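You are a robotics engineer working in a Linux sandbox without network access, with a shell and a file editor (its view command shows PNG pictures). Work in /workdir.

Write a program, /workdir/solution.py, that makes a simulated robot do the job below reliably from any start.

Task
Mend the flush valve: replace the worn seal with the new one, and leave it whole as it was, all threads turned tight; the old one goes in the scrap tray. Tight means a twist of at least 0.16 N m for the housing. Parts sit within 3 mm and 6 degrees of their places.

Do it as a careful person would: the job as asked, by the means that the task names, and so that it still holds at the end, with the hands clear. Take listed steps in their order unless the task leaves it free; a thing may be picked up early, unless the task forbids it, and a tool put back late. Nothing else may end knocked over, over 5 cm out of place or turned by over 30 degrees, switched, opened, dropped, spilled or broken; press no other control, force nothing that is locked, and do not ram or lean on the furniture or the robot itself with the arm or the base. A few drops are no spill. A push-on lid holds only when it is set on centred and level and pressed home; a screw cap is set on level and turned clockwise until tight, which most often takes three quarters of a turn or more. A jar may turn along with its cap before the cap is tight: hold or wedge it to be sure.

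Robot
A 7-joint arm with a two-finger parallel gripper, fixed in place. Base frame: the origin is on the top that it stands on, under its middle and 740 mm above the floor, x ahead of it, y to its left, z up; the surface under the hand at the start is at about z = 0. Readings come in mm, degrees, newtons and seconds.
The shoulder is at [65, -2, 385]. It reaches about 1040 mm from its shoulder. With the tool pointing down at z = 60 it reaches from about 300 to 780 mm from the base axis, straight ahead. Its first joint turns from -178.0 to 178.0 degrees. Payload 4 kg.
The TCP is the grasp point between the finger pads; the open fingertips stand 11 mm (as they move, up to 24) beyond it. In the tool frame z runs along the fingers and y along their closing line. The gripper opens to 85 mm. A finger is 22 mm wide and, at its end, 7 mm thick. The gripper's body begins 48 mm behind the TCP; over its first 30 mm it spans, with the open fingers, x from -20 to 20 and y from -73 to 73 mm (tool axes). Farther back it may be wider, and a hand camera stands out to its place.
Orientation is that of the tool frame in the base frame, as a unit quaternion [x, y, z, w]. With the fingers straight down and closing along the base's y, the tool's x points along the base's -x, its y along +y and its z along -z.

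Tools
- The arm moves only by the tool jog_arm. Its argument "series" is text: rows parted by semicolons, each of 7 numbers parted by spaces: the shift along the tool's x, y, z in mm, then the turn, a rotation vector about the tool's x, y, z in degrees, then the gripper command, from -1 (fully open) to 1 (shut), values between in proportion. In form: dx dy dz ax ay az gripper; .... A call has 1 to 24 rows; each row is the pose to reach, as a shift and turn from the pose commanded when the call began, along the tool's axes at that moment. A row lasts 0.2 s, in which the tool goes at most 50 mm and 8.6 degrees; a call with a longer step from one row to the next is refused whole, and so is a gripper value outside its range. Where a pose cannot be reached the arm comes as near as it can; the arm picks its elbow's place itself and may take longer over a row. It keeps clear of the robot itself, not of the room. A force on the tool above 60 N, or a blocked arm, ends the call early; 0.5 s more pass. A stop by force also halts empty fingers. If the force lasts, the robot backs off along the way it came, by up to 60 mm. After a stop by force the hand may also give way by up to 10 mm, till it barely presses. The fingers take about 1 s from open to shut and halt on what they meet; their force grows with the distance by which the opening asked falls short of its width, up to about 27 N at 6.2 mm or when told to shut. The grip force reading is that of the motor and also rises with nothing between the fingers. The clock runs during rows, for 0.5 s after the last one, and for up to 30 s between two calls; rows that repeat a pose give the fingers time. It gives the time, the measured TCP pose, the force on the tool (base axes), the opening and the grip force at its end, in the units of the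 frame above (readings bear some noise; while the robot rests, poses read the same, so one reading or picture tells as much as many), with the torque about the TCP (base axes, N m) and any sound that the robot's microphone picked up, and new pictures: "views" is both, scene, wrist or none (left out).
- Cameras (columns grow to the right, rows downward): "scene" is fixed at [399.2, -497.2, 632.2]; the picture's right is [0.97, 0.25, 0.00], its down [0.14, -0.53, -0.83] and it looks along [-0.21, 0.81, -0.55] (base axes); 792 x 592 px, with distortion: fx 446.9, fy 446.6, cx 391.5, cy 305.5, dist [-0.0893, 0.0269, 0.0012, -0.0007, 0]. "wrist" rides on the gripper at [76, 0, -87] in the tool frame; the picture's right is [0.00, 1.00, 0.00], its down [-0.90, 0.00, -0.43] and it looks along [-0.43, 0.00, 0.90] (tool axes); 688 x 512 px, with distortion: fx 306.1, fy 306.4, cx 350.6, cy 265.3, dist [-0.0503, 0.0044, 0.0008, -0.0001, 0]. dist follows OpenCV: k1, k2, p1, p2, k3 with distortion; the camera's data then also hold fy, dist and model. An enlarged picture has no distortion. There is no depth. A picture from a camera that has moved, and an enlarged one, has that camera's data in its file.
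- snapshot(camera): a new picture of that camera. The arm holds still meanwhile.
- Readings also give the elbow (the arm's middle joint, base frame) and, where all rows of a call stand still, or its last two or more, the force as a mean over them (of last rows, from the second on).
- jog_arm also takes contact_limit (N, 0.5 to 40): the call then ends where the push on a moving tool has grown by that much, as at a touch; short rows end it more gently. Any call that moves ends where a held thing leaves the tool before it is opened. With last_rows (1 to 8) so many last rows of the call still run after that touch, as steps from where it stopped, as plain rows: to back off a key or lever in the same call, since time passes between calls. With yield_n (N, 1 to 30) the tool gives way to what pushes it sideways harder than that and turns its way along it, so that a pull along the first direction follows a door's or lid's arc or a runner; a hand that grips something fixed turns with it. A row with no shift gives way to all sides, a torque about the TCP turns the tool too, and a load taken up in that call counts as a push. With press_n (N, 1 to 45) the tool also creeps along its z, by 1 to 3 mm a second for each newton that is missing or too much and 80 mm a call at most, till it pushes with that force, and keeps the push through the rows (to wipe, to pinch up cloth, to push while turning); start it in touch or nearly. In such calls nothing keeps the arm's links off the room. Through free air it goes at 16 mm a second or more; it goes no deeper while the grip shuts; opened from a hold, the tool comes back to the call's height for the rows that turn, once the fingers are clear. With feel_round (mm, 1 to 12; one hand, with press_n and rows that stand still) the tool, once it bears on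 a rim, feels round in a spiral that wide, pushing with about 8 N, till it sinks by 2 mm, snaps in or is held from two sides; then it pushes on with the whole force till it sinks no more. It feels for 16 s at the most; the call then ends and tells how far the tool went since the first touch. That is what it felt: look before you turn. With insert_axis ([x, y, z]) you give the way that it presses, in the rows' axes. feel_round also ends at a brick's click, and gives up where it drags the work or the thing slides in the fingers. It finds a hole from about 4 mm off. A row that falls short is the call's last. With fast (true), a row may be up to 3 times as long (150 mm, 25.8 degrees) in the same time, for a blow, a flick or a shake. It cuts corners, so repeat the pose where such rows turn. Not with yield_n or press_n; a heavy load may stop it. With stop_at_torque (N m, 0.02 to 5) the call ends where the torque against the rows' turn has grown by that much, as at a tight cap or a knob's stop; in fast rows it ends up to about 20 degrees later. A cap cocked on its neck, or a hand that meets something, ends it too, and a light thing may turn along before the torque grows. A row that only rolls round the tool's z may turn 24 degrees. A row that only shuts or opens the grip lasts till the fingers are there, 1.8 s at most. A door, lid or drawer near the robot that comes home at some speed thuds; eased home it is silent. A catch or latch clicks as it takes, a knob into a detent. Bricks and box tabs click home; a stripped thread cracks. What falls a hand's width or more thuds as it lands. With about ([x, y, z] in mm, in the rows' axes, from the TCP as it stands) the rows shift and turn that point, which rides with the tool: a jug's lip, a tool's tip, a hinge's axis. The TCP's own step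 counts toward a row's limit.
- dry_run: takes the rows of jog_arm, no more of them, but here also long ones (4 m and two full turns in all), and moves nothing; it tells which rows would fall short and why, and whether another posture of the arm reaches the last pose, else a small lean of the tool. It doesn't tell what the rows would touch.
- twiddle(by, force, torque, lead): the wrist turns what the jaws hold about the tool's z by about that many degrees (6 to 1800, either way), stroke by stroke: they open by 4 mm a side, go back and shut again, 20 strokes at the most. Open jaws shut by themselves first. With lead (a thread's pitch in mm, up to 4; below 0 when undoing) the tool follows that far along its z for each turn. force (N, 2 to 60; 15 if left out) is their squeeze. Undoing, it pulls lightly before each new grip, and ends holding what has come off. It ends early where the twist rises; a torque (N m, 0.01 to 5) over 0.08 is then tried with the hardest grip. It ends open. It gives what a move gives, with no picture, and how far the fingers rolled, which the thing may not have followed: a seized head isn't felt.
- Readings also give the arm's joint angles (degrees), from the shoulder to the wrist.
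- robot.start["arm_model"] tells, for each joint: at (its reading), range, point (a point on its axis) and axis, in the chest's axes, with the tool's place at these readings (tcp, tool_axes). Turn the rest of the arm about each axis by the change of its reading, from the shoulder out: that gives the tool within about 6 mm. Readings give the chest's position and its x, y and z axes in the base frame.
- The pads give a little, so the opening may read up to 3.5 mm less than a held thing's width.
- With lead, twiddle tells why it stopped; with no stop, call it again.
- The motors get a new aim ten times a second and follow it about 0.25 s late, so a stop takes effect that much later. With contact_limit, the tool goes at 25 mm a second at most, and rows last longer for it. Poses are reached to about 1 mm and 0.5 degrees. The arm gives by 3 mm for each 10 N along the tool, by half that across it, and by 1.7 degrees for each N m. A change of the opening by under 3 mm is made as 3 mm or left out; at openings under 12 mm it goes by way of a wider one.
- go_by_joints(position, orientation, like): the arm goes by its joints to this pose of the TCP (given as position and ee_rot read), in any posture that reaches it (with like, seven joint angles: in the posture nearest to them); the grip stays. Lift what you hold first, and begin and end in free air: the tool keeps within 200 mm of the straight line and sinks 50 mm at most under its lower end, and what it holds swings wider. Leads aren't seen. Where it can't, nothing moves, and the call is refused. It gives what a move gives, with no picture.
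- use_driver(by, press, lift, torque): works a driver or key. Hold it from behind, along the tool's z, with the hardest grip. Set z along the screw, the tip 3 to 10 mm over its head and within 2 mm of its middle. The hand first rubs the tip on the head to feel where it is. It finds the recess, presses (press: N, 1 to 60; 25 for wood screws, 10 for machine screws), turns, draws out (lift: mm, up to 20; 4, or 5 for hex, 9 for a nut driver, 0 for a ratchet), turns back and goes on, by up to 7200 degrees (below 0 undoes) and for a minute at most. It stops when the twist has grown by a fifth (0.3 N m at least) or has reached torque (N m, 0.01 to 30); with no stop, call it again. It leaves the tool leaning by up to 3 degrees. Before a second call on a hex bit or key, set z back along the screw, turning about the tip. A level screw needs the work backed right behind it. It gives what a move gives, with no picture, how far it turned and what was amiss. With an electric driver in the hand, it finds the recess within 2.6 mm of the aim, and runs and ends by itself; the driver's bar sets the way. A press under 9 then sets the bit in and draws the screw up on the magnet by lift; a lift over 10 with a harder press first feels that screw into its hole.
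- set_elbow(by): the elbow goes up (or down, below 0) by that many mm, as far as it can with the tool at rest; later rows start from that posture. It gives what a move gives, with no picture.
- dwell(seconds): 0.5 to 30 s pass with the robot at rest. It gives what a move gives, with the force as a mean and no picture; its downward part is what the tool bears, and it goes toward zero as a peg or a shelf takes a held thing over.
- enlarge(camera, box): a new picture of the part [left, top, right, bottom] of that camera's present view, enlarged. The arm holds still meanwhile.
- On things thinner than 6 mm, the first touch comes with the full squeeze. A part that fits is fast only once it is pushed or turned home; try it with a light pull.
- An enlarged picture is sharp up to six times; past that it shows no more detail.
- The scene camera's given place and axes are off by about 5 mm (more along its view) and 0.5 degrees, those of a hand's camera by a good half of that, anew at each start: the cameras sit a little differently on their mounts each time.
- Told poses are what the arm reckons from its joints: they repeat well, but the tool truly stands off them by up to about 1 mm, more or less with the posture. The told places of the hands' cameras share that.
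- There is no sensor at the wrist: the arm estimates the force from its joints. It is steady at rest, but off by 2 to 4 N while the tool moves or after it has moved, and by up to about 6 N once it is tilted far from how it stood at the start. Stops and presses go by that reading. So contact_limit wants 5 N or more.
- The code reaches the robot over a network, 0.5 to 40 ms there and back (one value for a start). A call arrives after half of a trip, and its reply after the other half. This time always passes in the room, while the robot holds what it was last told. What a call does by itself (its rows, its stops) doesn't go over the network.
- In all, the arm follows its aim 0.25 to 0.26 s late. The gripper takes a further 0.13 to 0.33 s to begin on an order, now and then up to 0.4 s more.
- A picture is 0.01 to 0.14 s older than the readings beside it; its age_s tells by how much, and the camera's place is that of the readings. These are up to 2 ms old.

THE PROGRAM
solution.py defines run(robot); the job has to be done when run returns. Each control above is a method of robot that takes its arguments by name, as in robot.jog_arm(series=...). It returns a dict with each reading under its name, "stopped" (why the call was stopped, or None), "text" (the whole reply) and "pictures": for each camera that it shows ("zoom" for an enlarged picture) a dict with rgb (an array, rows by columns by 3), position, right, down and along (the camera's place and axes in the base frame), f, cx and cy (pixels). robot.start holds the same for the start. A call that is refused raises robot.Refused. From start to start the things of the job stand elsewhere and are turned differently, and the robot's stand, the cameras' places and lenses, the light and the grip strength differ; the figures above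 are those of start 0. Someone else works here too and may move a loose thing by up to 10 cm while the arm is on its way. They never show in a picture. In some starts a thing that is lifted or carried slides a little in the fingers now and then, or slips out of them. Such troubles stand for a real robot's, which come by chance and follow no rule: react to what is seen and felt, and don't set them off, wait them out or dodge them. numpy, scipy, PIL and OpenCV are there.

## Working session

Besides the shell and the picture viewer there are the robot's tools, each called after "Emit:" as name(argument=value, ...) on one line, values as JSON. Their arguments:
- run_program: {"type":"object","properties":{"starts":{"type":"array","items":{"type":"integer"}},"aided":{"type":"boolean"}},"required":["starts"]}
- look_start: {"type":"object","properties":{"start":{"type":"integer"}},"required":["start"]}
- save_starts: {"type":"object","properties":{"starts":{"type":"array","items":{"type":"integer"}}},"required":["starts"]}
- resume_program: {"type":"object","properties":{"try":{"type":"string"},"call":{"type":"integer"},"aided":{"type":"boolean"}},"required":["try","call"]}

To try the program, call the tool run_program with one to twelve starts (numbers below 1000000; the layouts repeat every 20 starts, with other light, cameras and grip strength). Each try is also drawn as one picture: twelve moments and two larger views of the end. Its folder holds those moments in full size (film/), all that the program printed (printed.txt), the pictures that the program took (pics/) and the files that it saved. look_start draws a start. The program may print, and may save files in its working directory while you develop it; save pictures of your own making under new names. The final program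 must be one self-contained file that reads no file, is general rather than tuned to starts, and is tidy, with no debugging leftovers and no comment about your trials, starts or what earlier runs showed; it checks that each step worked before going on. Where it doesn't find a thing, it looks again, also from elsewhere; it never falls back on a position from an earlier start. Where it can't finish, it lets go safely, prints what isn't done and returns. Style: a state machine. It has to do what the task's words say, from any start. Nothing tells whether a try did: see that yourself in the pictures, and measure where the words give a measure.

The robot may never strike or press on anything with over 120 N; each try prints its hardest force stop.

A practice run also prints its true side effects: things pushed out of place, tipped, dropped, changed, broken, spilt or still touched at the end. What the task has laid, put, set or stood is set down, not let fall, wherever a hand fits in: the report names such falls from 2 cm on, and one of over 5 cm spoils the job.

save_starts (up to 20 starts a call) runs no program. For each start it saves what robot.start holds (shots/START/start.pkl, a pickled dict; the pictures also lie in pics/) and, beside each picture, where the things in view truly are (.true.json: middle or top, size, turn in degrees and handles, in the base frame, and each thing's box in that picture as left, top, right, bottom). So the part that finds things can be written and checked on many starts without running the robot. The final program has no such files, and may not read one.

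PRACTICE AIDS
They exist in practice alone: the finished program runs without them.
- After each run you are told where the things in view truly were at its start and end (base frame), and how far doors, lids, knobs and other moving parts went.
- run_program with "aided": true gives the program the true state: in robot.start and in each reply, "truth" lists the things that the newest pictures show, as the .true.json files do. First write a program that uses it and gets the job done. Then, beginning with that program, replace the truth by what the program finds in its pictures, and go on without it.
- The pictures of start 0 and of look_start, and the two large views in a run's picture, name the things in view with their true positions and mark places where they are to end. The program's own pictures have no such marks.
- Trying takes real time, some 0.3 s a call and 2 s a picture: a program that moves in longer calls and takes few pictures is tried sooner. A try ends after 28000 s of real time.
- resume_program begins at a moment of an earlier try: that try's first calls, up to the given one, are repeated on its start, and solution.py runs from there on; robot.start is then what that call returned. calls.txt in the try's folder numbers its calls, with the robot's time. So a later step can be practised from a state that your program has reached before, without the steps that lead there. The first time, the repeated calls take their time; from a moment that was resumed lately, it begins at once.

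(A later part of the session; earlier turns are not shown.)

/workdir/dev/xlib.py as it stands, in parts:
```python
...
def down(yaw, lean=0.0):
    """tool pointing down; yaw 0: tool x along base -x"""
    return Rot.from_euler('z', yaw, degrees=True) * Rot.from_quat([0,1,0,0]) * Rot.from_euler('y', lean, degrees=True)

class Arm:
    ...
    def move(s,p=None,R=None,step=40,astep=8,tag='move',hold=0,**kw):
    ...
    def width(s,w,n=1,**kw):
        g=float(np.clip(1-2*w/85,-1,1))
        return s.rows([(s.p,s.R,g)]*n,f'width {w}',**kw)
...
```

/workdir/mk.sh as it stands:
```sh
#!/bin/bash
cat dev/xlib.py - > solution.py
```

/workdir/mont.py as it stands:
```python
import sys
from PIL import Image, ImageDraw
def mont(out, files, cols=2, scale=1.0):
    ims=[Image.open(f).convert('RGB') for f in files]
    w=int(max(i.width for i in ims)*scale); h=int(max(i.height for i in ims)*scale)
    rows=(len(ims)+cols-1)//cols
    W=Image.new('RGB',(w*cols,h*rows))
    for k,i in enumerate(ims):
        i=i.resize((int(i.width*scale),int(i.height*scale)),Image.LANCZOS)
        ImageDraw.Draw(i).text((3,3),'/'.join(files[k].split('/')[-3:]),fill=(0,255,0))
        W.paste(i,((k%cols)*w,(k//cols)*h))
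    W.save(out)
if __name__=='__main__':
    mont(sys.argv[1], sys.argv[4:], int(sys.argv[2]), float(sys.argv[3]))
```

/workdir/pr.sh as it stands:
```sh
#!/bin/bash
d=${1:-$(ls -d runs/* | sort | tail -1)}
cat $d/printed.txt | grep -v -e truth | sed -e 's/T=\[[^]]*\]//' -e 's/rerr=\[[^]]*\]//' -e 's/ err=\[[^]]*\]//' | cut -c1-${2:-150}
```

Emit:
resume_program(try="011_start0", call=259, aided=true)

```text
start 0: the program ran to its end; ended at 520 s after 18 calls; force stops 0; side effects: none; picture: runs/012_start0/film.png
truly, at the start (base frame, mm): new seal middle [538.0, 97.0, 7.0], turned -89.0 degrees; piston middle [400.0, 105.0, 115.0], turned 0.0 degrees; overflow sleeve middle [400.0, 105.0, 174.0], turned 0.0 degrees; housing middle [400.0, 105.0, 90.0], turned 0.0 degrees; worn seal middle [400.0, 105.0, 49.0], turned 0.0 degrees; scrap top [648.0, 123.0, 4.0], turned 166.0 degrees
truly, at the end (base frame, mm): new seal middle [400.0, 105.0, 49.0], turned -89.0 degrees; piston middle [400.0, 105.0, 115.0], turned -9.0 degrees; green float middle [400.0, 105.0, 126.0], turned -5.0 degrees; overflow sleeve middle [400.0, -80.0, 25.0], turned 0.0 degrees; housing middle [400.0, 105.0, 90.0], turned 89.0 degrees; worn seal middle [648.0, 122.0, 11.0], turned 0.0 degrees; scrap top [649.0, 123.0, 4.0], turned 166.0 degrees; scrap tray middle [649.0, 123.0, 13.0], turned 166.0 degrees; leaflet middle [573.0, 423.0, 133.0], turned 11.0 degrees
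ked for', 'fingers rolled': 2.0}
      TRUTH [('housing', [400.0, 105.0, 90.0], 91.0, 0)]
[twiddle] t=442.6 p=[400.9, 105.5, 143.9] err=[0.1 0.3 0.4] rerr=[ 0.05 -0.09 -7.75] F=[-0.2, 1.0, -0.3] T=[-0.34, -0.06, -0.08] w=72.0 gf=0.1 stop=the twist at the wrist rose to the torque asked for
      > fingers rolled: 1.0
      > strokes: 2
0.5 {'stopped': 'the twist at the wrist rose to the torque asked for', 'fingers rolled': 1.0}
      TRUTH [('housing', [400.0, 105.0, 90.0], 90.0, 0)]
[twiddle] t=455.6 p=[401.5, 105.4, 144.3] err=[ 0.6 -0.1  0.4] rerr=[ -0.15  -0.15 -17.42] F=[-0.9, 1.1, -0.6] T=[-0.2, -0.27, -0.12] w=72.0 gf=0.1 stop=the twist at the wrist rose to the torque asked for
      > fingers rolled: 7.0
      > strokes: 2
0.6 {'stopped': 'the twist at the wrist rose to the torque asked for', 'fingers rolled': 7.0}
      TRUTH [('housing', [400.0, 105.0, 90.0], 90.0, 0)]
[twiddle] t=469.6 p=[404.4, 104.5, 145.3] err=[ 2.9 -0.9  1. ] rerr=[  0.46  -0.51 -34.26] F=[-0.5, -0.1, 1.5] T=[-0.25, -0.14, 0.12] w=72.0 gf=0.0 stop=the twist at the wrist rose to the torque asked for
      > fingers rolled: 16.0
      > strokes: 2
0.8 {'stopped': 'the twist at the wrist rose to the torque asked for', 'fingers rolled': 16.0}
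      TRUTH [('housing', [400.0, 105.0, 90.0], 90.0, 0)]
[twiddle] t=483.5 p=[404.1, 103.6, 147.0] err=[-0.3 -0.9  1.7] rerr=[ 0.17 -0.25  4.94] F=[-0.6, 0.6, -1.5] T=[-0.18, -0.24, -0.06] w=72.0 gf=0.1 stop=
      > fingers rolled: 40.0
      > strokes: 1
1.0 {'stopped': None, 'fingers rolled': 40.0}
      TRUTH [('housing', [400.0, 105.0, 90.0], 89.0, 0)]
[twiddle] t=498.9 p=[412.0, 106.5, 149.0] err=[7.9 2.9 2. ] rerr=[0.07 0.21 4.93] F=[-0.1, 0.8, -1.1] T=[-0.4, -0.07, -0.04] w=72.4 gf=0.1 stop=
      > fingers rolled: 40.0
      > strokes: 1
1.3 {'stopped': None, 'fingers rolled': 40.0}
      TRUTH [('housing', [400.0, 105.0, 90.0], 89.0, 0)]
[twiddle] t=513.4 p=[410.3, 110.6, 152.1] err=[-1.7  4.1  3.1] rerr=[-0.03 -1.04 20.77] F=[0.0, 1.7, -0.6] T=[-0.3, -0.14, -0.2] w=72.0 gf=0.0 stop=
      > fingers rolled: 40.0
      > strokes: 2
1.7 {'stopped': None, 'fingers rolled': 40.0}
      TRUTH [('housing', [400.0, 105.0, 90.0], 89.0, 0)]
[twiddle] t=520.3 p=[420.4, 101.2, 153.1] err=[10.1 -9.4  1. ] rerr=[  1.13   0.83 -39.84] F=[0.6, 0.2, -0.9] T=[-0.07, -0.12, -0.19] w=72.4 gf=0.1 stop=
      > fingers rolled: 40.0
      > strokes: 1
2.5 {'stopped': None, 'fingers rolled': 40.0}
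      TRUTH [('housing', [400.0, 105.0, 90.0], 89.0, 0)]
```

```bash
cd /workdir; ./pr.sh runs/012_start0 150 | grep -v "strokes\|> fingers"
```

```text
[twiddle] t=417.4 p=[400.6, 105.5, 143.1]  F=[1.0, -0.6, -0.2]  w=72.4 gf=0.0 stop=the twist at the wrist rose to the torque asked for
0.3 {'stopped': 'the twist at the wrist rose to the torque asked for', 'fingers rolled': 2.0}
      TRUTH [('housing', [400.0, 105.0, 90.0], 91.0, 0)]
[twiddle] t=429.6 p=[400.8, 105.2, 143.5]  F=[-0.1, 0.2, -1.2]  w=72.0 gf=0.1 stop=the twist at the wrist rose to the torque asked for
0.4 {'stopped': 'the twist at the wrist rose to the torque asked for', 'fingers rolled': 2.0}
      TRUTH [('housing', [400.0, 105.0, 90.0], 91.0, 0)]
[twiddle] t=442.6 p=[400.9, 105.5, 143.9]  F=[-0.2, 1.0, -0.3]  w=72.0 gf=0.1 stop=the twist at the wrist rose to the torque asked for
0.5 {'stopped': 'the twist at the wrist rose to the torque asked for', 'fingers rolled': 1.0}
      TRUTH [('housing', [400.0, 105.0, 90.0], 90.0, 0)]
[twiddle] t=455.6 p=[401.5, 105.4, 144.3]  F=[-0.9, 1.1, -0.6]  w=72.0 gf=0.1 stop=the twist at the wrist rose to the torque asked for
0.6 {'stopped': 'the twist at the wrist rose to the torque asked for', 'fingers rolled': 7.0}
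      TRUTH [('housing', [400.0, 105.0, 90.0], 90.0, 0)]
[twiddle] t=469.6 p=[404.4, 104.5, 145.3]  F=[-0.5, -0.1, 1.5]  w=72.0 gf=0.0 stop=the twist at the wrist rose to the torque asked for
0.8 {'stopped': 'the twist at the wrist rose to the torque asked for', 'fingers rolled': 16.0}
      TRUTH [('housing', [400.0, 105.0, 90.0], 90.0, 0)]
[twiddle] t=483.5 p=[404.1, 103.6, 147.0]  F=[-0.6, 0.6, -1.5]  w=72.0 gf=0.1 stop=
1.0 {'stopped': None, 'fingers rolled': 40.0}
      TRUTH [('housing', [400.0, 105.0, 90.0], 89.0, 0)]
[twiddle] t=498.9 p=[412.0, 106.5, 149.0]  F=[-0.1, 0.8, -1.1]  w=72.4 gf=0.1 stop=
1.3 {'stopped': None, 'fingers rolled': 40.0}
      TRUTH [('housing', [400.0, 105.0, 90.0], 89.0, 0)]
[twiddle] t=513.4 p=[410.3, 110.6, 152.1]  F=[0.0, 1.7, -0.6]  w=72.0 gf=0.0 stop=
1.7 {'stopped': None, 'fingers rolled': 40.0}
      TRUTH [('housing', [400.0, 105.0, 90.0], 89.0, 0)]
[twiddle] t=520.3 p=[420.4, 101.2, 153.1]  F=[0.6, 0.2, -0.9]  w=72.4 gf=0.1 stop=
2.5 {'stopped': None, 'fingers rolled': 40.0}
      TRUTH [('housing', [400.0, 105.0, 90.0], 89.0, 0)]
```

```bash
cd /workdir; ./mk.sh <<'EOF'
def run(robot):
    a=Arm(robot,1-2*18/85)
    a.show=lambda tag:None
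    V=np.array([400,105,0.])
    def seal():
        r=robot.snapshot(camera='scene')
        return [(t['centre'],t['tilt']) for t in r['truth'] if t['name']=='new seal']
    for w in (17.5,16.5,15.5,14):
      for d in ([0,0],[1.5,0],[2.5,0],[0,1.5],[0,2.5]):
        a.width(30); a.move(V+[0,0,90],down(0)); a.move(V+[0,0,71.5],step=10,hold=2); a.width(23); a.width(w)
        g=(a.last['grip_width'],a.last['grip_force'])
        a.move(V+[0,0,104],step=10)
        a.move(V+[*d,104],hold=2); s0=seal()
        r=a.move(V+[*d,73],contact_limit=6)
        print(w,d,g,'before',s0,'reached',r['position'],bool(r['stopped']),seal(),r['grip_width'],r['grip_force'])
        if r['stopped'] and r['position'][2]>78:
            a.move(V+[*d,104]); a.move(V+[0,0,104],hold=2); a.move(V+[0,0,73],contact_limit=6)
            if a.last['position'][2]>78: print('stuck',seal())
EOF
```

```text
(no output)
```

Emit:
resume_program(try="008_start0", call=182, aided=true)

```text
start 0: the program ran to its end; ended at 473 s after 259 calls; force stops 0; side effects: fv seal is still touched; picture: runs/013_start0/film.png
truly, at the start (base frame, mm): new seal middle [538.0, 97.0, 7.0], turned -89.0 degrees; piston middle [400.0, 105.0, 115.0], turned 0.0 degrees; overflow sleeve middle [400.0, 105.0, 174.0], turned 0.0 degrees; housing middle [400.0, 105.0, 90.0], turned 0.0 degrees; worn seal middle [400.0, 105.0, 49.0], turned 0.0 degrees; scrap top [648.0, 123.0, 4.0], turned 166.0 degrees
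truly, at the end (base frame, mm): new seal middle [401.0, 105.0, 73.0], turned -97.0 degrees; piston middle [410.0, 240.0, 69.0], turned -6.0 degrees; blue float middle [409.0, 240.0, 57.0], turned -2.0 degrees; green float middle [409.0, 240.0, 80.0], turned -2.0 degrees; overflow sleeve middle [400.0, -80.0, 25.0], turned 0.0 degrees; housing middle [521.0, -50.0, 60.0], turned -90.0 degrees; worn seal middle [648.0, 122.0, 11.0], turned 0.0 degrees; scrap top [649.0, 123.0, 4.0], turned 166.0 degrees; scrap tray middle [649.0, 123.0, 13.0], turned 166.0 degrees; leaflet middle [573.0, 423.0, 133.0], turned 11.0 degrees
5.0, 69.0], 20)]
17.5 [0, 1.5] (18.7, 5.2) before [([400.0, 105.0, 49.0], 0)] reached [399.7, 106.4, 79.1] True [([400.0, 105.0, 49.0], 0)] 17.3 0.4
17.5 [0, 2.5] (18.7, 2.7) before [([400.0, 105.0, 49.0], 0)] reached [399.7, 107.2, 79.2] True [([400.0, 105.0, 49.0], 0)] 17.6 0.1
16.5 [0, 0] (18.7, 8.1) before [([400.0, 105.0, 80.0], 0)] reached [399.9, 104.9, 72.8] False [([400.0, 105.0, 50.0], 0)] 18.7 8.0
16.5 [1.5, 0] (18.7, 7.6) before [([402.0, 105.0, 80.0], 0)] reached [402.6, 104.9, 96.5] True [([402.0, 105.0, 73.0], 11)] 18.7 6.8
16.5 [2.5, 0] (18.7, 7.6) before [([402.0, 106.0, 80.0], 0)] reached [402.4, 105.7, 97.3] True [([402.0, 106.0, 74.0], 9)] 17.6 4.4
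stuck [([400.0, 105.0, 63.0], 2)]
16.5 [0, 1.5] (18.7, 7.7) before [([400.0, 106.0, 78.0], 0)] reached [400.7, 106.5, 97.1] True [([401.0, 106.0, 73.0], 8)] 19.1 8.0
stuck [([400.0, 105.0, 53.0], 1)]
16.5 [0, 2.5] (18.7, 7.5) before [([400.0, 108.0, 78.0], 0)] reached [400.5, 107.6, 97.2] True [([400.0, 108.0, 75.0], 1)] 18.4 6.0
stuck [([400.0, 105.0, 63.0], 2)]
15.5 [0, 0] (18.7, 12.7) before [([401.0, 105.0, 80.0], 1)] reached [400.3, 105.4, 98.2] True [([401.0, 105.0, 74.0], 3)] 16.6 26.3
15.5 [1.5, 0] (18.7, 10.5) before [([402.0, 105.0, 80.0], 1)] reached [401.0, 104.8, 97.0] True [([402.0, 105.0, 73.0], 7)] 17.6 5.9
15.5 [2.5, 0] (18.7, 10.3) before [([403.0, 105.0, 80.0], 0)] reached [403.0, 104.3, 98.0] True [([403.0, 105.0, 73.0], 13)] 16.6 4.3
15.5 [0, 1.5] (18.7, 9.9) before [([401.0, 107.0, 80.0], 1)] reached [401.3, 106.7, 98.4] True [([401.0, 107.0, 75.0], 5)] 16.6 3.9
15.5 [0, 2.5] (18.7, 10.7) before [([399.0, 107.0, 80.0], 0)] reached [399.8, 107.2, 97.7] True [([400.0, 107.0, 75.0], 3)] 18.0 7.2
stuck [([400.0, 106.0, 73.0], 2)]
14 [0, 0] (18.7, 17.4) before [([400.0, 105.0, 81.0], 0)] reached [399.7, 104.7, 72.9] False [([400.0, 105.0, 50.0], 1)] 18.7 15.4
14 [1.5, 0] (18.7, 17.3) before [([402.0, 105.0, 80.0], 1)] reached [402.0, 105.6, 98.2] True [([403.0, 106.0, 74.0], 8)] 16.6 9.6
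stuck [([400.0, 105.0, 74.0], 3)]
14 [2.5, 0] (18.7, 15.6) before [([402.0, 105.0, 81.0], 0)] reached [403.2, 104.6, 97.1] True [([403.0, 105.0, 74.0], 7)] 16.6 10.5
14 [0, 1.5] (18.7, 17.8) before [([399.0, 106.0, 81.0], 1)] reached [400.0, 105.7, 97.0] True [([400.0, 106.0, 73.0], 4)] 16.9 8.8
stuck [([400.0, 106.0, 73.0], 5)]
14 [0, 2.5] (18.7, 15.5) before [([401.0, 108.0, 80.0], 0)] reached [399.3, 107.9, 100.2] True [([401.0, 108.0, 76.0], 5)] 16.9 9.7
stuck [([401.0, 105.0, 73.0], 6)]
```

```bash
cd /workdir; cat runs/013_start0/printed.txt; python3 - <<'EOF'
from PIL import Image
W=Image.new('RGB',(396*4,296*3+256*2))
for i,s in enumerate([4,5,6,7,12,13,14,15,16,17,18,19]):
    W.paste(Image.open(f'shots/{s}/pics/000_scene.png').resize((396,296),Image.LANCZOS),((i%4)*396,(i//4)*296))
for i,s in enumerate([2,3,4,8,10,12,14,17]):
    W.paste(Image.open(f'shots/{s}/pics/000_wrist.png').resize((344,256),Image.LANCZOS),((i%4)*396,888+(i//4)*256))
W.save('pics/m.png')
EOF
```

```text
17.5 [0, 0] (18.7, 3.1) before [([400.0, 105.0, 78.0], 0)] reached [399.7, 104.7, 74.1] False [([400.0, 105.0, 49.0], 0)] 18.7 2.4
17.5 [1.5, 0] (18.7, 2.3) before [([401.0, 105.0, 78.0], 0)] reached [401.6, 104.7, 88.6] True [([400.0, 105.0, 65.0], 8)] 18.7 2.9
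17.5 [2.5, 0] (18.7, 2.9) before [([404.0, 104.0, 70.0], 38)] reached [402.9, 104.3, 98.6] True [([403.0, 105.0, 70.0], 29)] 18.4 2.8
stuck [([401.0, 105.0, 69.0], 20)]
17.5 [0, 1.5] (18.7, 5.2) before [([400.0, 105.0, 49.0], 0)] reached [399.7, 106.4, 79.1] True [([400.0, 105.0, 49.0], 0)] 17.3 0.4
17.5 [0, 2.5] (18.7, 2.7) before [([400.0, 105.0, 49.0], 0)] reached [399.7, 107.2, 79.2] True [([400.0, 105.0, 49.0], 0)] 17.6 0.1
16.5 [0, 0] (18.7, 8.1) before [([400.0, 105.0, 80.0], 0)] reached [399.9, 104.9, 72.8] False [([400.0, 105.0, 50.0], 0)] 18.7 8.0
16.5 [1.5, 0] (18.7, 7.6) before [([402.0, 105.0, 80.0], 0)] reached [402.6, 104.9, 96.5] True [([402.0, 105.0, 73.0], 11)] 18.7 6.8
16.5 [2.5, 0] (18.7, 7.6) before [([402.0, 106.0, 80.0], 0)] reached [402.4, 105.7, 97.3] True [([402.0, 106.0, 74.0], 9)] 17.6 4.4
stuck [([400.0, 105.0, 63.0], 2)]
16.5 [0, 1.5] (18.7, 7.7) before [([400.0, 106.0, 78.0], 0)] reached [400.7, 106.5, 97.1] True [([401.0, 106.0, 73.0], 8)] 19.1 8.0
stuck [([400.0, 105.0, 53.0], 1)]
16.5 [0, 2.5] (18.7, 7.5) before [([400.0, 108.0, 78.0], 0)] reached [400.5, 107.6, 97.2] True [([400.0, 108.0, 75.0], 1)] 18.4 6.0
stuck [([400.0, 105.0, 63.0], 2)]
15.5 [0, 0] (18.7, 12.7) before [([401.0, 105.0, 80.0], 1)] reached [400.3, 105.4, 98.2] True [([401.0, 105.0, 74.0], 3)] 16.6 26.3
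15.5 [1.5, 0] (18.7, 10.5) before [([402.0, 105.0, 80.0], 1)] reached [401.0, 104.8, 97.0] True [([402.0, 105.0, 73.0], 7)] 17.6 5.9
15.5 [2.5, 0] (18.7, 10.3) before [([403.0, 105.0, 80.0], 0)] reached [403.0, 104.3, 98.0] True [([403.0, 105.0, 73.0], 13)] 16.6 4.3
15.5 [0, 1.5] (18.7, 9.9) before [([401.0, 107.0, 80.0], 1)] reached [401.3, 106.7, 98.4] True [([401.0, 107.0, 75.0], 5)] 16.6 3.9
15.5 [0, 2.5] (18.7, 10.7) before [([399.0, 107.0, 80.0], 0)] reached [399.8, 107.2, 97.7] True [([400.0, 107.0, 75.0], 3)] 18.0 7.2
stuck [([400.0, 106.0, 73.0], 2)]
14 [0, 0] (18.7, 17.4) before [([400.0, 105.0, 81.0], 0)] reached [399.7, 104.7, 72.9] False [([400.0, 105.0, 50.0], 1)] 18.7 15.4
14 [1.5, 0] (18.7, 17.3) before [([402.0, 105.0, 80.0], 1)] reached [402.0, 105.6, 98.2] True [([403.0, 106.0, 74.0], 8)] 16.6 9.6
stuck [([400.0, 105.0, 74.0], 3)]
14 [2.5, 0] (18.7, 15.6) before [([402.0, 105.0, 81.0], 0)] reached [403.2, 104.6, 97.1] True [([403.0, 105.0, 74.0], 7)] 16.6 10.5
14 [0, 1.5] (18.7, 17.8) before [([399.0, 106.0, 81.0], 1)] reached [400.0, 105.7, 97.0] True [([400.0, 106.0, 73.0], 4)] 16.9 8.8
stuck [([400.0, 106.0, 73.0], 5)]
14 [0, 2.5] (18.7, 15.5) before [([401.0, 108.0, 80.0], 0)] reached [399.3, 107.9, 100.2] True [([401.0, 108.0, 76.0], 5)] 16.9 9.7
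stuck [([401.0, 105.0, 73.0], 6)]
```

View /workdir/pics/m.png

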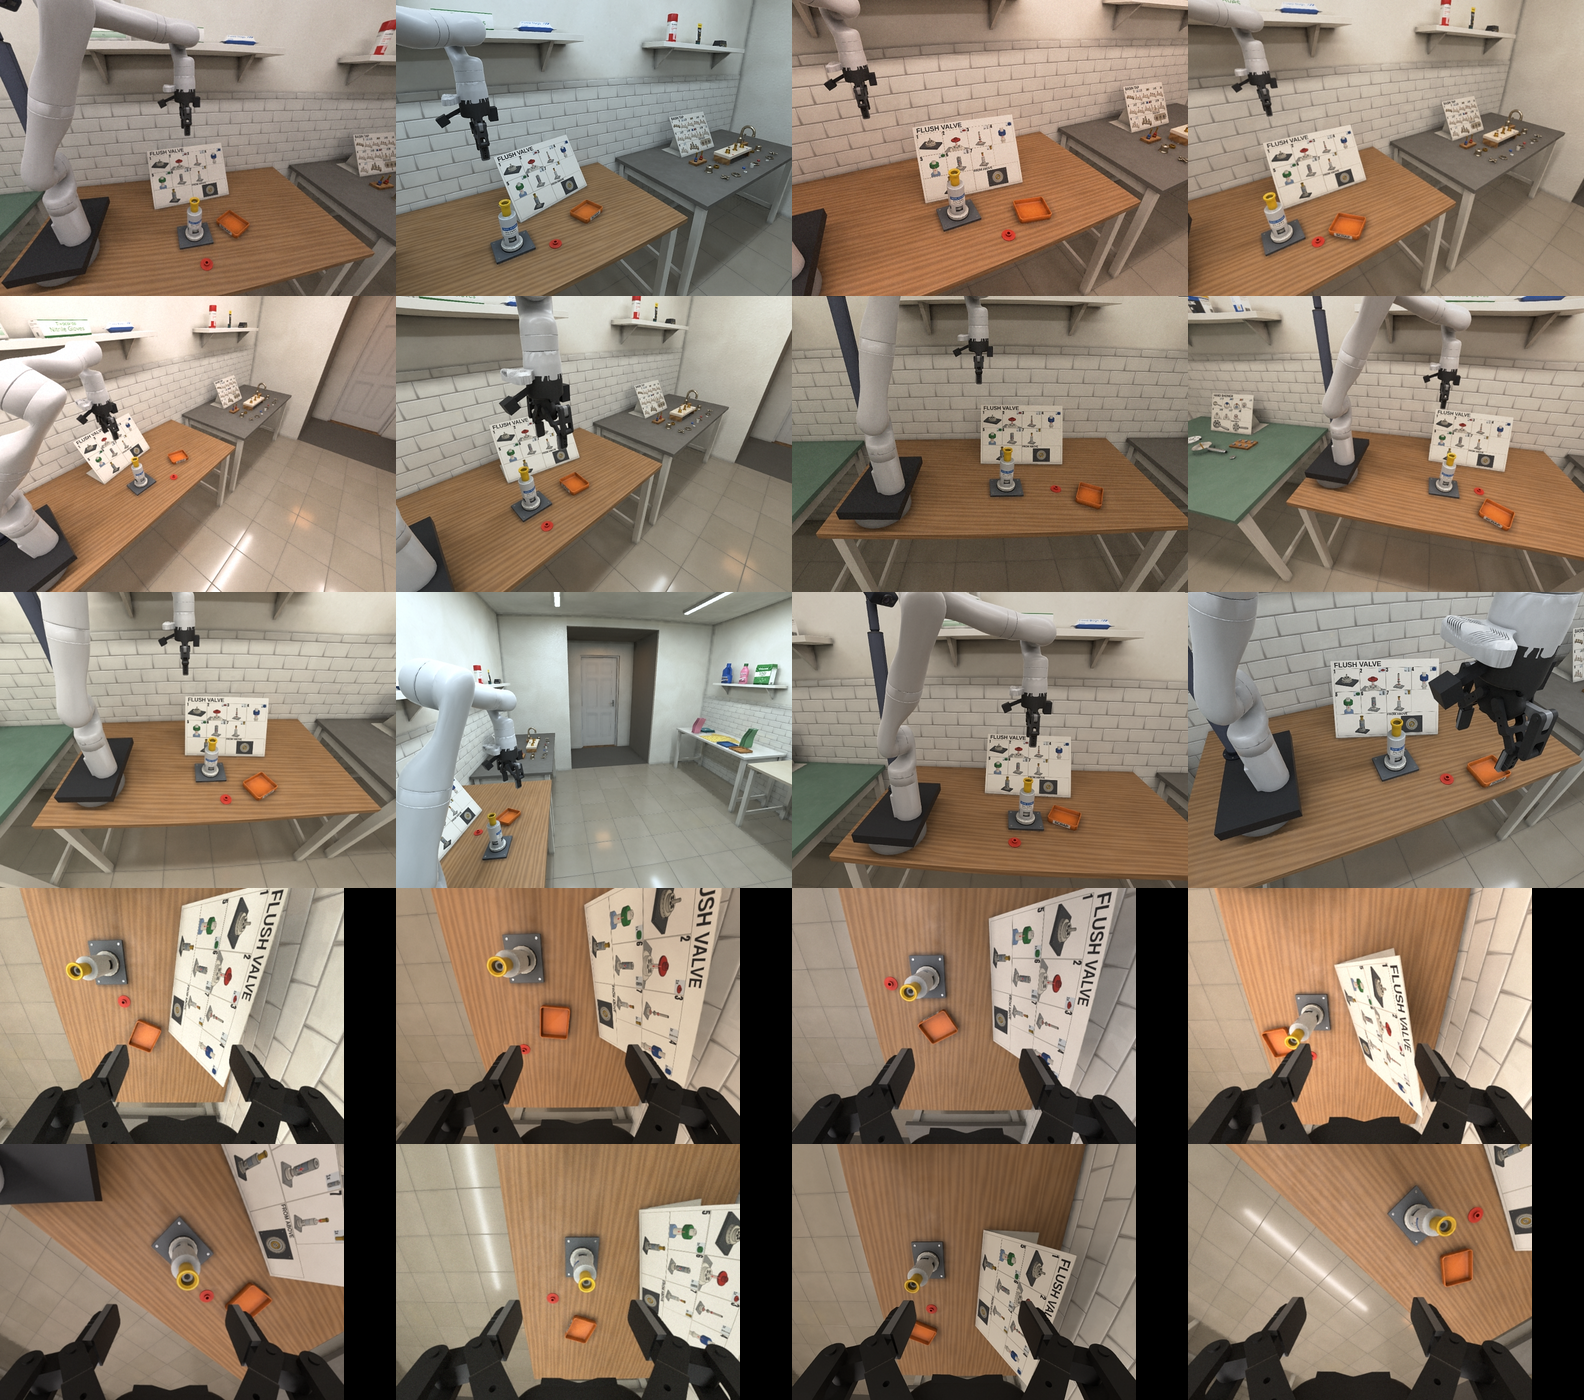

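```bash
cd /workdir; ls runs/008_start0/pics/*zoom*png; python3 mont.py pics/m.png 2 1 $(ls runs/008_start0/pics/*zoom*.png | tail -2)
```

```text
runs/008_start0/pics/153_zoom.png
runs/008_start0/pics/154_zoom.png
runs/008_start0/pics/166_zoom.png
```

View /workdir/pics/m.png

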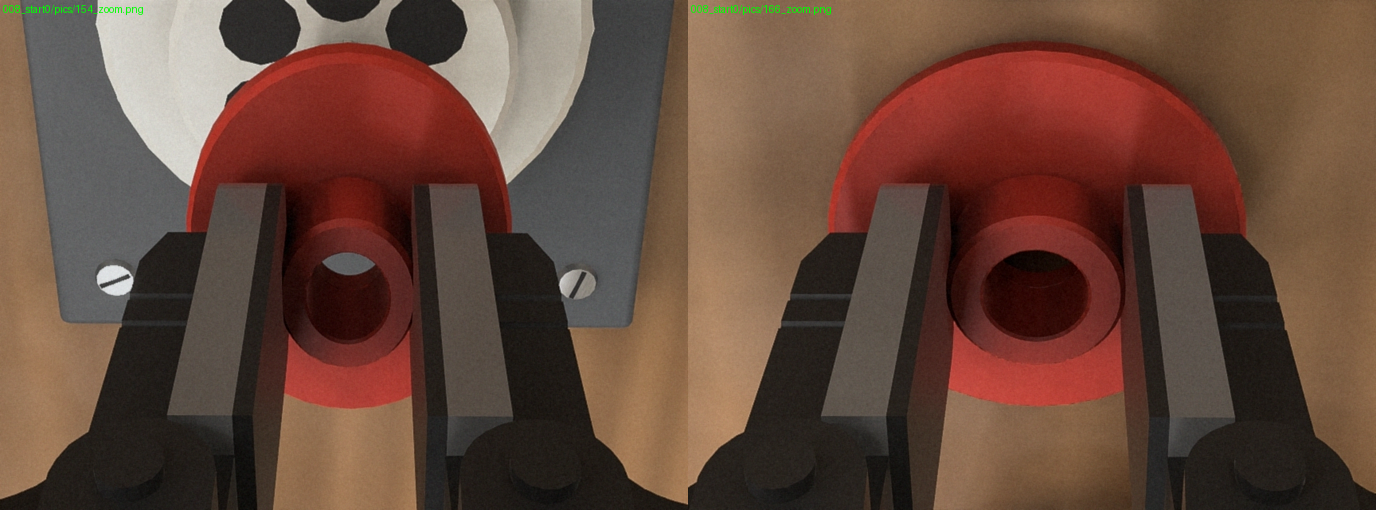

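```bash
cd /workdir; cat > dev/col.py <<'EOF'
import pickle,json,numpy as np,cv2
def proj(p,P):
    P=np.atleast_2d(P)-p['position']
    x=P@p['right']/(P@p['along']); y=P@p['down']/(P@p['along'])
    k1,k2,p1,p2,k3=p.get('dist',np.zeros(5)); r=x*x+y*y; s=1+k1*r+k2*r*r
    return np.c_[p['f']*(x*s+2*p1*x*y+p2*(r+2*x*x))+p['cx'], p.get('fy',p['f'])*(y*s+p1*(r+2*y*y)+2*p2*x*y)+p['cy']]
for cam in ('wrist','scene'):
  for s in range(20):
    d=pickle.load(open(f'shots/{s}/start.pkl','rb')); p=d['pictures'][cam]
    T={x['name']:x for c in ('scene','wrist') for x in json.load(open(f'shots/{s}/pics/000_{c}.true.json'))['things']}
    im=p['rgb'].astype(float)
    def samp(P):
        q=np.round(proj(p,P)).astype(int); ok=(q[:,0]>=0)&(q[:,0]<im.shape[1])&(q[:,1]>=0)&(q[:,1]<im.shape[0])
        return np.median(im[q[ok,1],q[ok,0]],0) if ok.sum()>3 else np.full(3,np.nan)
    a=np.linspace(0,6.28,40); ring=lambda c,r,z:np.c_[c[0]+r*np.cos(a),c[1]+r*np.sin(a),z+0*a]
    V=T['housing']['centre']
    w=samp(np.r_[ring(V,130,0),ring(V,150,0)])
    out=f'{cam} {s:2d} wood {w.astype(int)} ({np.log(w[0]/w[1]):.2f},{np.log(w[2]/w[1]):.2f})'
    for n,P in (('seal',ring(T['new seal']['centre'],16,4)),('tray',ring(T['scrap']['top'],25,4)),('slv',ring(V,17,198)),('hous',ring(V,23,149))):
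        c=samp(P)+2; l=np.log(c/(w+2))
        out+=f' {n} ({l[0]-l[1]:5.2f},{l[2]-l[1]:5.2f},{l.mean():5.2f})'
    print(out)
EOF
python3 dev/col.py
```

```text
wrist  0 wood [144 109  79] (0.28,-0.32) seal ( 0.70, 0.14,-0.30) tray ( 0.34,-0.28,-0.04) slv (-0.20,-0.09,-0.85) hous (-0.22, 0.21,-0.51)
wrist  1 wood [161 113  77] (0.35,-0.39) seal ( 0.83, 0.13,-0.30) tray ( 0.34,-0.41,-0.03) slv (  nan,  nan,  nan) hous (  nan,  nan,  nan)
wrist  2 wood [195 149 108] (0.27,-0.32) seal ( 0.58, 0.15,-0.19) tray ( 0.24,-0.18, 0.01) slv (-0.02,-0.13,-0.01) hous (-0.15, 0.11, 0.08)
wrist  3 wood [171 124  88] (0.32,-0.34) seal ( 0.71, 0.12,-0.30) tray ( 0.33,-0.28,-0.07) slv (-0.04,-0.38, 0.08) hous (-0.23, 0.12, 0.10)
wrist  4 wood [162 118  90] (0.31,-0.28) seal ( 0.73, 0.16,-0.16) tray ( 0.27,-0.20, 0.07) slv (-0.10,-0.60, 0.17) hous (-0.22, 0.22, 0.22)
wrist  5 wood [148 121  93] (0.20,-0.26) seal ( 0.60, 0.15,-0.18) tray ( 0.32,-0.26, 0.04) slv (-0.03,-0.52, 0.13) hous (-0.19, 0.13, 0.21)
wrist  6 wood [206 152 114] (0.30,-0.29) seal ( 0.63, 0.10,-0.26) tray (-0.20, 0.20,-1.40) slv (-0.20, 0.23,-1.37) hous (-0.21, 0.22,-1.41)
wrist  7 wood [179 127  92] (0.34,-0.33) seal ( 0.65, 0.10,-0.26) tray ( 0.28,-0.27, 0.04) slv (-0.02,-0.68,-0.10) hous (-0.25, 0.23, 0.20)
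wrist  8 wood [216 157 113] (0.32,-0.33) seal ( 0.43, 0.16,-0.50) tray ( 0.16,-0.23,-0.02) slv (-0.05,-0.43,-0.03) hous (-0.22, 0.20, 0.22)
wrist  9 wood [204 159 116] (0.25,-0.31) seal ( 0.49, 0.01,-0.20) tray ( 0.00, 0.18,-0.84) slv ( 0.01,-0.11,-0.00) hous (-0.23, 0.16, 0.16)
wrist 10 wood [153 114  84] (0.30,-0.31) seal ( 0.71, 0.16,-0.18) tray ( 0.33,-0.33,-0.03) slv (-0.01,-0.50,-0.02) hous (-0.20, 0.25, 0.22)
wrist 11 wood [191 137  93] (0.33,-0.38) seal ( 0.63, 0.16,-0.25) tray ( 0.25,-0.23, 0.04) slv (  nan,  nan,  nan) hous (  nan,  nan,  nan)
wrist 12 wood [172 134  93] (0.25,-0.36) seal ( 0.72, 0.18,-0.18) tray ( 0.30,-0.20, 0.04) slv (-0.09,-0.53, 0.18) hous (-0.22, 0.22, 0.22)
wrist 13 wood [167 129  92] (0.26,-0.34) seal ( 0.78, 0.19,-0.19) tray ( 0.35,-0.39,-0.04) slv (-0.08,-0.79, 0.19) hous (-0.25, 0.25, 0.41)
wrist 14 wood [136 101  71] (0.30,-0.35) seal ( 0.66, 0.15,-0.24) tray ( 0.36,-0.36,-0.02) slv (-0.06,-0.45, 0.21) hous (-0.23, 0.20, 0.19)
wrist 15 wood [202 151 110] (0.29,-0.31) seal ( 0.70, 0.14,-0.23) tray (-0.18, 0.07,-0.41) slv (-0.22,-0.44, 0.23) hous (-0.21, 0.22, 0.21)
wrist 16 wood [172 131  96] (0.27,-0.31) seal ( 0.77, 0.13,-0.25) tray (-0.21, 0.04,-0.47) slv (-0.04,-0.43, 0.12) hous (-0.23, 0.12, 0.18)
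wrist 17 wood [165 123  85] (0.29,-0.37) seal ( 0.79, 0.13,-0.41) tray ( 0.37,-0.38,-0.10) slv ( 0.01,-0.21,-0.11) hous (-0.11, 0.10, 0.04)
wrist 18 wood [135  95  63] (0.35,-0.40) seal ( 0.71, 0.22,-0.15) tray ( 0.32,-0.31, 0.01) slv (-0.10,-0.78, 0.09) hous (-0.20, 0.12, 0.33)
wrist 19 wood [142 113  83] (0.23,-0.31) seal ( 0.82, 0.16,-0.21) tray ( 0.34,-0.28, 0.07) slv (-0.04,-0.74, 0.09) hous (-0.24, 0.33, 0.41)
scene  0 wood [154 108  72] (0.35,-0.40) seal ( 0.54, 0.13,-0.21) tray ( 0.37,-0.52,-0.11) slv (-0.07,-0.10, 0.26) hous (-0.13,-0.18, 0.05)
scene  1 wood [154 115  78] (0.30,-0.39) seal ( 0.74, 0.07,-0.36) tray ( 0.37,-0.47,-0.05) slv (-0.03,-0.77,-0.16) hous (-0.25, 0.34, 0.39)
scene  2 wood [168 123  82] (0.31,-0.41) seal ( 0.86, 0.09,-0.38) tray ( 0.31,-0.54,-0.12) slv (-0.09,-0.38, 0.15) hous (-0.24, 0.31, 0.35)
scene  3 wood [174 126  83] (0.32,-0.42) seal ( 0.75, 0.13,-0.22) tray ( 0.39,-0.57,-0.15) slv (-0.24, 0.12, 0.55) hous (-0.21, 0.25, 0.28)
scene  4 wood [135  95  66] (0.35,-0.36) seal ( 0.78, 0.16,-0.22) tray ( 0.36,-0.51,-0.11) slv (-0.09,-0.46, 0.28) hous (-0.27, 0.32, 0.41)
scene  5 wood [126 104  76] (0.19,-0.31) seal ( 0.84, 0.14,-0.31) tray ( 0.35,-0.44,-0.05) slv (-0.03,-0.82,-0.11) hous (-0.20, 0.34, 0.34)
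scene  6 wood [168 114  75] (0.39,-0.41) seal ( 0.76, 0.15,-0.27) tray ( 0.34,-0.53,-0.13) slv (-0.23,-0.18, 0.23) hous (-0.20, 0.27, 0.26)
scene  7 wood [161 114  76] (0.34,-0.41) seal ( 0.55, 0.15,-0.29) tray ( 0.34,-0.50,-0.07) slv (-0.01,-0.55,-0.01) hous (-0.18, 0.31, 0.39)
scene  8 wood [186 133  89] (0.33,-0.40) seal ( 0.80, 0.10,-0.34) tray ( 0.25,-0.46,-0.06) slv (-0.19,-0.39, 0.22) hous (-0.29, 0.33, 0.39)
scene  9 wood [164 118  82] (0.32,-0.37) seal ( 0.77, 0.12,-0.23) tray ( 0.35,-0.54,-0.07) slv (-0.11, 0.07, 0.39) hous (-0.12, 0.28, 0.26)
scene 10 wood [151 114  78] (0.28,-0.38) seal ( 0.68, 0.06,-0.27) tray ( 0.37,-0.47,-0.11) slv (-0.13,-0.22, 0.36) hous (-0.12, 0.28, 0.22)
scene 11 wood [170 130 101] (0.27,-0.26) seal ( 0.66, 0.09,-0.31) tray ( 0.33,-0.45,-0.08) slv (-0.02,-0.52,-0.11) hous (-0.23, 0.23, 0.34)
scene 12 wood [180 130  90] (0.33,-0.37) seal ( 0.66, 0.07,-0.32) tray ( 0.34,-0.41,-0.05) slv (-0.06,-0.58,-0.02) hous (-0.27, 0.31, 0.44)
scene 13 wood [145 111  76] (0.27,-0.37) seal ( 0.86, 0.14,-0.25) tray ( 0.38,-0.49,-0.10) slv (-0.11,-0.42, 0.26) hous (-0.13, 0.33, 0.29)
scene 14 wood [125  90  58] (0.33,-0.44) seal ( 0.59, 0.17,-0.22) tray ( 0.37,-0.49,-0.06) slv (-0.24, 0.28, 0.60) hous (-0.18, 0.16, 0.23)
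scene 15 wood [167 119  79] (0.34,-0.41) seal ( 0.79, 0.09,-0.36) tray ( 0.31,-0.42,-0.06) slv (-0.13,-0.53, 0.07) hous (-0.27, 0.35, 0.42)
scene 16 wood [167 125  84] (0.29,-0.40) seal ( 0.53, 0.15,-0.21) tray ( 0.34,-0.38,-0.05) slv (-0.17,-0.00, 0.32) hous (-0.14, 0.16, 0.21)
scene 17 wood [150 125  95] (0.18,-0.27) seal ( 0.74, 0.08,-0.38) tray ( 0.38,-0.48,-0.11) slv ( 0.00,-0.85,-0.31) hous (-0.21, 0.25, 0.25)
scene 18 wood [130  92  61] (0.35,-0.40) seal ( 0.22, 0.01,-0.08) tray ( 0.27,-0.53,-0.14) slv (-0.07,-0.69, 0.07) hous (-0.28, 0.33, 0.40)
scene 19 wood [141 109  78] (0.26,-0.33) seal ( 0.80, 0.16,-0.19) tray ( 0.35,-0.37, 0.01) slv (-0.06,-0.71,-0.01) hous (-0.25, 0.32, 0.35)
```

```bash
cd /workdir; awk 'NR>=108 && NR<=118' runs/007_start0/calls.txt; ./mk.sh <<'EOF'
def run(robot):
    a=Arm(robot,1-2*36/85)
    N=np.array([538,97,0.])
    a.move(N+[0,0,100],down(0)); a.move(N+[0,0,40]); a.width(24)
    a.move(N+[0,0,20],contact_limit=6)
    z=a.last['position'][2]
    a.move(N+[0,0,z+0.8],hold=2)
    for w in (18,17.5,17,16.5,16,15,14):
        a.width(24); a.width(w,2)
    a.width(30)
    a.move(N+[0,0,100],hold=2)
    for d in ([.3,0,0],[.3,0,0],[.3,0,0],[-.3,0,0],[-.3,0,0],[0,.3,0],[0,.3,0],[0,-.5,0],[0,0,-3],[0,0,-3],[0,0,-3],[0,0,0]):
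        a.move(a.p+d,hold=1)
    a.width(85)
    a.move([470,-100,280]); R=down(90,-64.5)
    print(R.apply([0,0,1]))
    a.move([470,-200,280],R)
    def shot(P,half):
        p=robot.snapshot(camera='wrist')['pictures']['wrist']
        d=np.array(P)-p['position']; zc=d@p['along']
        u=p['f']*(d@p['right'])/zc+p['cx']; v=p['f']*(d@p['down'])/zc+p['cy']; h=half*p['f']/zc
        robot.enlarge(camera='wrist',box=[int(u-h*1.34),int(v-h),int(u+h*1.34),int(v+h)])
    a.move([400,-200,85],hold=2); shot([400,-80,25],32)
    a.move([521,-200,110],hold=2); shot([521,-50,60],70)
    a.move([470,-200,90]);a.move([465,-100,90],hold=2); shot([400,105,40],45); shot([410,240,69],75); shot([538,97,7],25)
EOF
```

```text
108 162.9 s jog_arm
109 162.9 s snapshot
110 164.0 s jog_arm
111 165.5 s jog_arm
112 165.5 s snapshot
113 166.8 s jog_arm
114 167.8 s jog_arm
115 167.8 s snapshot
116 169.7 s jog_arm
117 169.7 s snapshot
118 171.0 s jog_arm
```

```bash
cd /workdir; sed -i 's/a.move(\[465,-100,90\]/a.move([465,-125,90]/' solution.py
```

```text
(no output)
```

Emit:
resume_program(try="007_start0", call=117, aided=true)

```text
start 0: the program ran to its end; ended at 219 s after 50 calls; force stops 0; side effects: none; picture: runs/014_start0/film.png
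truly, at the start (base frame, mm): new seal middle [538.0, 97.0, 7.0], turned -89.0 degrees; piston middle [400.0, 105.0, 115.0], turned 0.0 degrees; overflow sleeve middle [400.0, 105.0, 174.0], turned 0.0 degrees; housing middle [400.0, 105.0, 90.0], turned 0.0 degrees; worn seal middle [400.0, 105.0, 49.0], turned 0.0 degrees; scrap top [648.0, 123.0, 4.0], turned 166.0 degrees
truly, at the end (base frame, mm): new seal middle [538.0, 98.0, 7.0], turned -89.0 degrees; piston middle [410.0, 240.0, 69.0], turned -6.0 degrees; blue float middle [409.0, 240.0, 57.0], turned -2.0 degrees; green float middle [409.0, 240.0, 80.0], turned -2.0 degrees; overflow sleeve middle [400.0, -80.0, 25.0], turned 0.0 degrees; housing middle [521.0, -50.0, 60.0], turned -90.0 degrees; worn seal middle [648.0, 122.0, 11.0], turned 0.0 degrees; scrap top [649.0, 123.0, 4.0], turned 166.0 degrees; scrap tray middle [649.0, 123.0, 13.0], turned 166.0 degrees
.1 p=[538.5, 97.3, 99.8] err=[ 0.2  0.  -0.2] rerr=[0. 0. 0.] F=[0.8, 0.5, 0.6] T=[-0.19, 0.1, 0.17] w=30.2 gf=0.1 stop=
[move] t=202.1 p=[538.5, 97.3, 99.9] err=[ 0.2 -0.3 -0.1] rerr=[0. 0. 0.] F=[0.8, 0.5, 0.7] T=[-0.19, 0.09, 0.17] w=30.2 gf=0.1 stop=
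[move] t=203.0 p=[538.5, 97.3, 99.9] err=[ 0.2  0.2 -0.1] rerr=[0. 0. 0.] F=[0.7, 0.5, 0.8] T=[-0.2, 0.07, 0.18] w=30.2 gf=0.1 stop=
[move] t=203.9 p=[538.6, 97.2, 96.4] err=[ 0.3  0.1 -0.6] rerr=[0. 0. 0.] F=[-0.5, -0.2, -0.3] T=[-0.09, -0.28, 0.02] w=30.2 gf=0.1 stop=
[move] t=204.8 p=[538.8, 97.2, 93.7] err=[ 0.5  0.1 -0.3] rerr=[0. 0. 0.] F=[-0.3, 0.6, -0.4] T=[-0.26, -0.01, -0.01] w=30.2 gf=0.1 stop=
[move] t=205.8 p=[538.5, 97.3, 90.6] err=[ 0.2  0.2 -0.4] rerr=[0. 0. 0.] F=[-0.3, -0.6, 0.5] T=[-0.07, -0.16, -0.08] w=30.2 gf=0.0 stop=
[move] t=206.7 p=[538.7, 97.2, 90.8] err=[ 0.4  0.1 -0.2] rerr=[0. 0. 0.] F=[-0.4, -0.6, 0.3] T=[-0.07, -0.16, -0.08] w=30.2 gf=0.1 stop=
[width 85] t=208.4 p=[538.7, 97.2, 90.7] err=[ 0.4  0.1 -0.3] rerr=[0. 0. 0.] F=[-0.3, -0.6, 0.4] T=[-0.08, -0.15, -0.08] w=85.3 gf=0.1 stop=
[move] t=211.3 p=[470.3, -98.8, 279.5] err=[ 0.3  1.2 -0.5] rerr=[0. 0. 0.] F=[-0.8, 0.3, -0.4] T=[-0.04, -0.15, -0.15] w=85.3 gf=0.1 stop=
[ 1.66533454e-16  9.02585284e-01 -4.30511097e-01]
[move] t=213.7 p=[470.0, -143.0, 279.8] err=[ 0.  57.  -0.2] rerr=[-27.59  27.6  -44.06] F=[-0.3, -0.6, 1.3] T=[-0.2, -0.03, 0.13] w=85.3 gf=0.0 stop=
      > out of reach, approached as far as the arm can: row 7 (row 7: joint 6, 7 at its end (1 is at the shoulder); short by 6.0 mm and 5.0 degrees)
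[move] t=215.4 p=[338.7, -135.1, 164.3] err=[-61.3  64.9  79.3] rerr=[-27.78  27.68 -44.35] F=[-0.8, 0.5, 2.7] T=[-0.21, -0.05, -0.11] w=85.3 gf=0.1 stop=
      > out of reach, approached as far as the arm can: row 6 (row 6: joint 6, 7 at its end (1 is at the shoulder); short by 32.0 mm and 0.0 degrees)
[move] t=216.2 p=[341.3, -136.8, 165.0] err=[-179.7   63.2   55. ] rerr=[-27.89  27.85 -44.14] F=[-0.8, 1.8, 0.9] T=[-0.38, -0.25, -0.18] w=85.3 gf=0.1 stop=
      > out of reach, approached as far as the arm can: row 1 (row 1: joint 6, 7 at its end (1 is at the shoulder); short by 28.0 mm and 0.0 degrees)
[move] t=217.3 p=[298.2, -102.7, 161.3] err=[-171.8   97.3   71.3] rerr=[-27.94  27.84 -44.29] F=[-0.7, 0.7, 1.2] T=[-0.25, -0.27, -0.13] w=85.3 gf=0.0 stop=
[move] t=218.7 p=[335.0, -53.3, 119.0] err=[-130.    71.7   29. ] rerr=[-27.73  27.96 -44.48] F=[-0.4, 0.8, 1.9] T=[-0.49, -0.14, -0.02] w=85.3 gf=0.0 stop=
```

```bash
cd /workdir; grep -v "width 24" runs/014_start0/printed.txt | sed -e 's/F=\[[^]]*\] T=\[[^]]*\]//' -e 's/t=[0-9.]* //' | cut -c1-120; python3 mont.py pics/m.png 3 0.9 $(ls runs/014_start0/pics/*zoom*.png | tail -5)
```

```text
[move] p=[538.3, 96.7, 100.0] err=[ 0.3 -0.3  0. ] rerr=[ 0.   -0.11 -0.11]  w=36.4 gf=0.0 stop=
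[move] p=[538.1, 96.3, 40.9] err=[ 0.1 -0.7  0.9] rerr=[ 0.   -0.11  0.  ]  w=36.4 gf=0.1 stop=
[move] p=[537.3, 95.9, 28.0] err=[-0.7 -1.1  8. ] rerr=[ 0.    0.   -0.11]  w=23.8 gf=0.4 stop=stopped in row 1: the for
[move] p=[538.1, 97.2, 28.9] err=[0.1 0.2 0.1] rerr=[-0.   -0.11 -0.  ]  w=23.8 gf=0.0 stop=
[width 18] p=[538.2, 97.2, 29.0] err=[0.2 0.2 0.2] rerr=[-0.   -0.11 -0.  ]  w=18.0 gf=0.3 stop=
[width 17.5] p=[538.1, 97.2, 29.1] err=[0.1 0.2 0.3] rerr=[-0.   -0.11 -0.  ]  w=18.4 gf=0.5 stop=
[width 17] p=[538.1, 97.2, 29.2] err=[0.1 0.2 0.4] rerr=[-0.   -0.11 -0.  ]  w=17.3 gf=1.1 stop=
[width 16.5] p=[538.3, 97.3, 28.9] err=[0.3 0.3 0.1] rerr=[-0.   -0.11 -0.  ]  w=16.9 gf=0.8 stop=
[width 16] p=[538.2, 97.3, 29.1] err=[0.2 0.3 0.3] rerr=[-0.   -0.11 -0.  ]  w=16.6 gf=1.0 stop=
[width 15] p=[538.2, 97.3, 29.2] err=[0.2 0.3 0.4] rerr=[-0.   -0.11 -0.  ]  w=14.8 gf=2.2 stop=
[width 14] p=[538.2, 97.3, 29.7] err=[0.2 0.3 0.9] rerr=[0. 0. 0.]  w=14.8 gf=1.8 stop=
[width 30] p=[538.1, 97.2, 28.5] err=[ 0.1  0.2 -0.3] rerr=[0. 0. 0.]  w=30.2 gf=0.2 stop=
[move] p=[538.7, 97.3, 100.0] err=[0.7 0.3 0. ] rerr=[-0.   -0.11 -0.  ]  w=30.2 gf=0.0 stop=
[move] p=[538.7, 97.2, 99.7] err=[ 0.4  0.2 -0.3] rerr=[0. 0. 0.]  w=30.2 gf=0.0 stop=
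[move] p=[539.3, 97.5, 99.8] err=[ 0.7  0.5 -0.2] rerr=[0. 0. 0.]  w=30.2 gf=0.1 stop=
[move] p=[539.3, 97.5, 99.9] err=[ 0.4  0.5 -0.1] rerr=[0. 0. 0.]  w=30.2 gf=0.0 stop=
[move] p=[539.4, 97.5, 99.9] err=[ 0.8  0.5 -0.1] rerr=[0. 0. 0.]  w=30.2 gf=0.0 stop=
[move] p=[538.5, 97.2, 99.9] err=[ 0.2  0.2 -0.1] rerr=[-0.   -0.11 -0.  ]  w=30.2 gf=0.0 stop=
[move] p=[538.5, 97.3, 99.8] err=[ 0.2  0.  -0.2] rerr=[0. 0. 0.]  w=30.2 gf=0.1 stop=
[move] p=[538.5, 97.3, 99.9] err=[ 0.2 -0.3 -0.1] rerr=[0. 0. 0.]  w=30.2 gf=0.1 stop=
[move] p=[538.5, 97.3, 99.9] err=[ 0.2  0.2 -0.1] rerr=[0. 0. 0.]  w=30.2 gf=0.1 stop=
[move] p=[538.6, 97.2, 96.4] err=[ 0.3  0.1 -0.6] rerr=[0. 0. 0.]  w=30.2 gf=0.1 stop=
[move] p=[538.8, 97.2, 93.7] err=[ 0.5  0.1 -0.3] rerr=[0. 0. 0.]  w=30.2 gf=0.1 stop=
[move] p=[538.5, 97.3, 90.6] err=[ 0.2  0.2 -0.4] rerr=[0. 0. 0.]  w=30.2 gf=0.0 stop=
[move] p=[538.7, 97.2, 90.8] err=[ 0.4  0.1 -0.2] rerr=[0. 0. 0.]  w=30.2 gf=0.1 stop=
[width 85] p=[538.7, 97.2, 90.7] err=[ 0.4  0.1 -0.3] rerr=[0. 0. 0.]  w=85.3 gf=0.1 stop=
[move] p=[470.3, -98.8, 279.5] err=[ 0.3  1.2 -0.5] rerr=[0. 0. 0.]  w=85.3 gf=0.1 stop=
[ 1.66533454e-16  9.02585284e-01 -4.30511097e-01]
[move] p=[470.0, -143.0, 279.8] err=[ 0.  57.  -0.2] rerr=[-27.59  27.6  -44.06]  w=85.3 gf=0.0 stop=
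      > out of reach, approached as far as the arm can: row 7 (row 7: joint 6, 7 at its end (1 is at the shoulder); shor
[move] p=[338.7, -135.1, 164.3] err=[-61.3  64.9  79.3] rerr=[-27.78  27.68 -44.35]  w=85.3 gf=0.1 stop=
      > out of reach, approached as far as the arm can: row 6 (row 6: joint 6, 7 at its end (1 is at the shoulder); shor
[move] p=[341.3, -136.8, 165.0] err=[-179.7   63.2   55. ] rerr=[-27.89  27.85 -44.14]  w=85.3 gf=0.1 stop=
      > out of reach, approached as far as the arm can: row 1 (row 1: joint 6, 7 at its end (1 is at the shoulder); shor
[move] p=[298.2, -102.7, 161.3] err=[-171.8   97.3   71.3] rerr=[-27.94  27.84 -44.29]  w=85.3 gf=0.0 stop=
[move] p=[335.0, -53.3, 119.0] err=[-130.    71.7   29. ] rerr=[-27.73  27.96 -44.48]  w=85.3 gf=0.0 stop=
```

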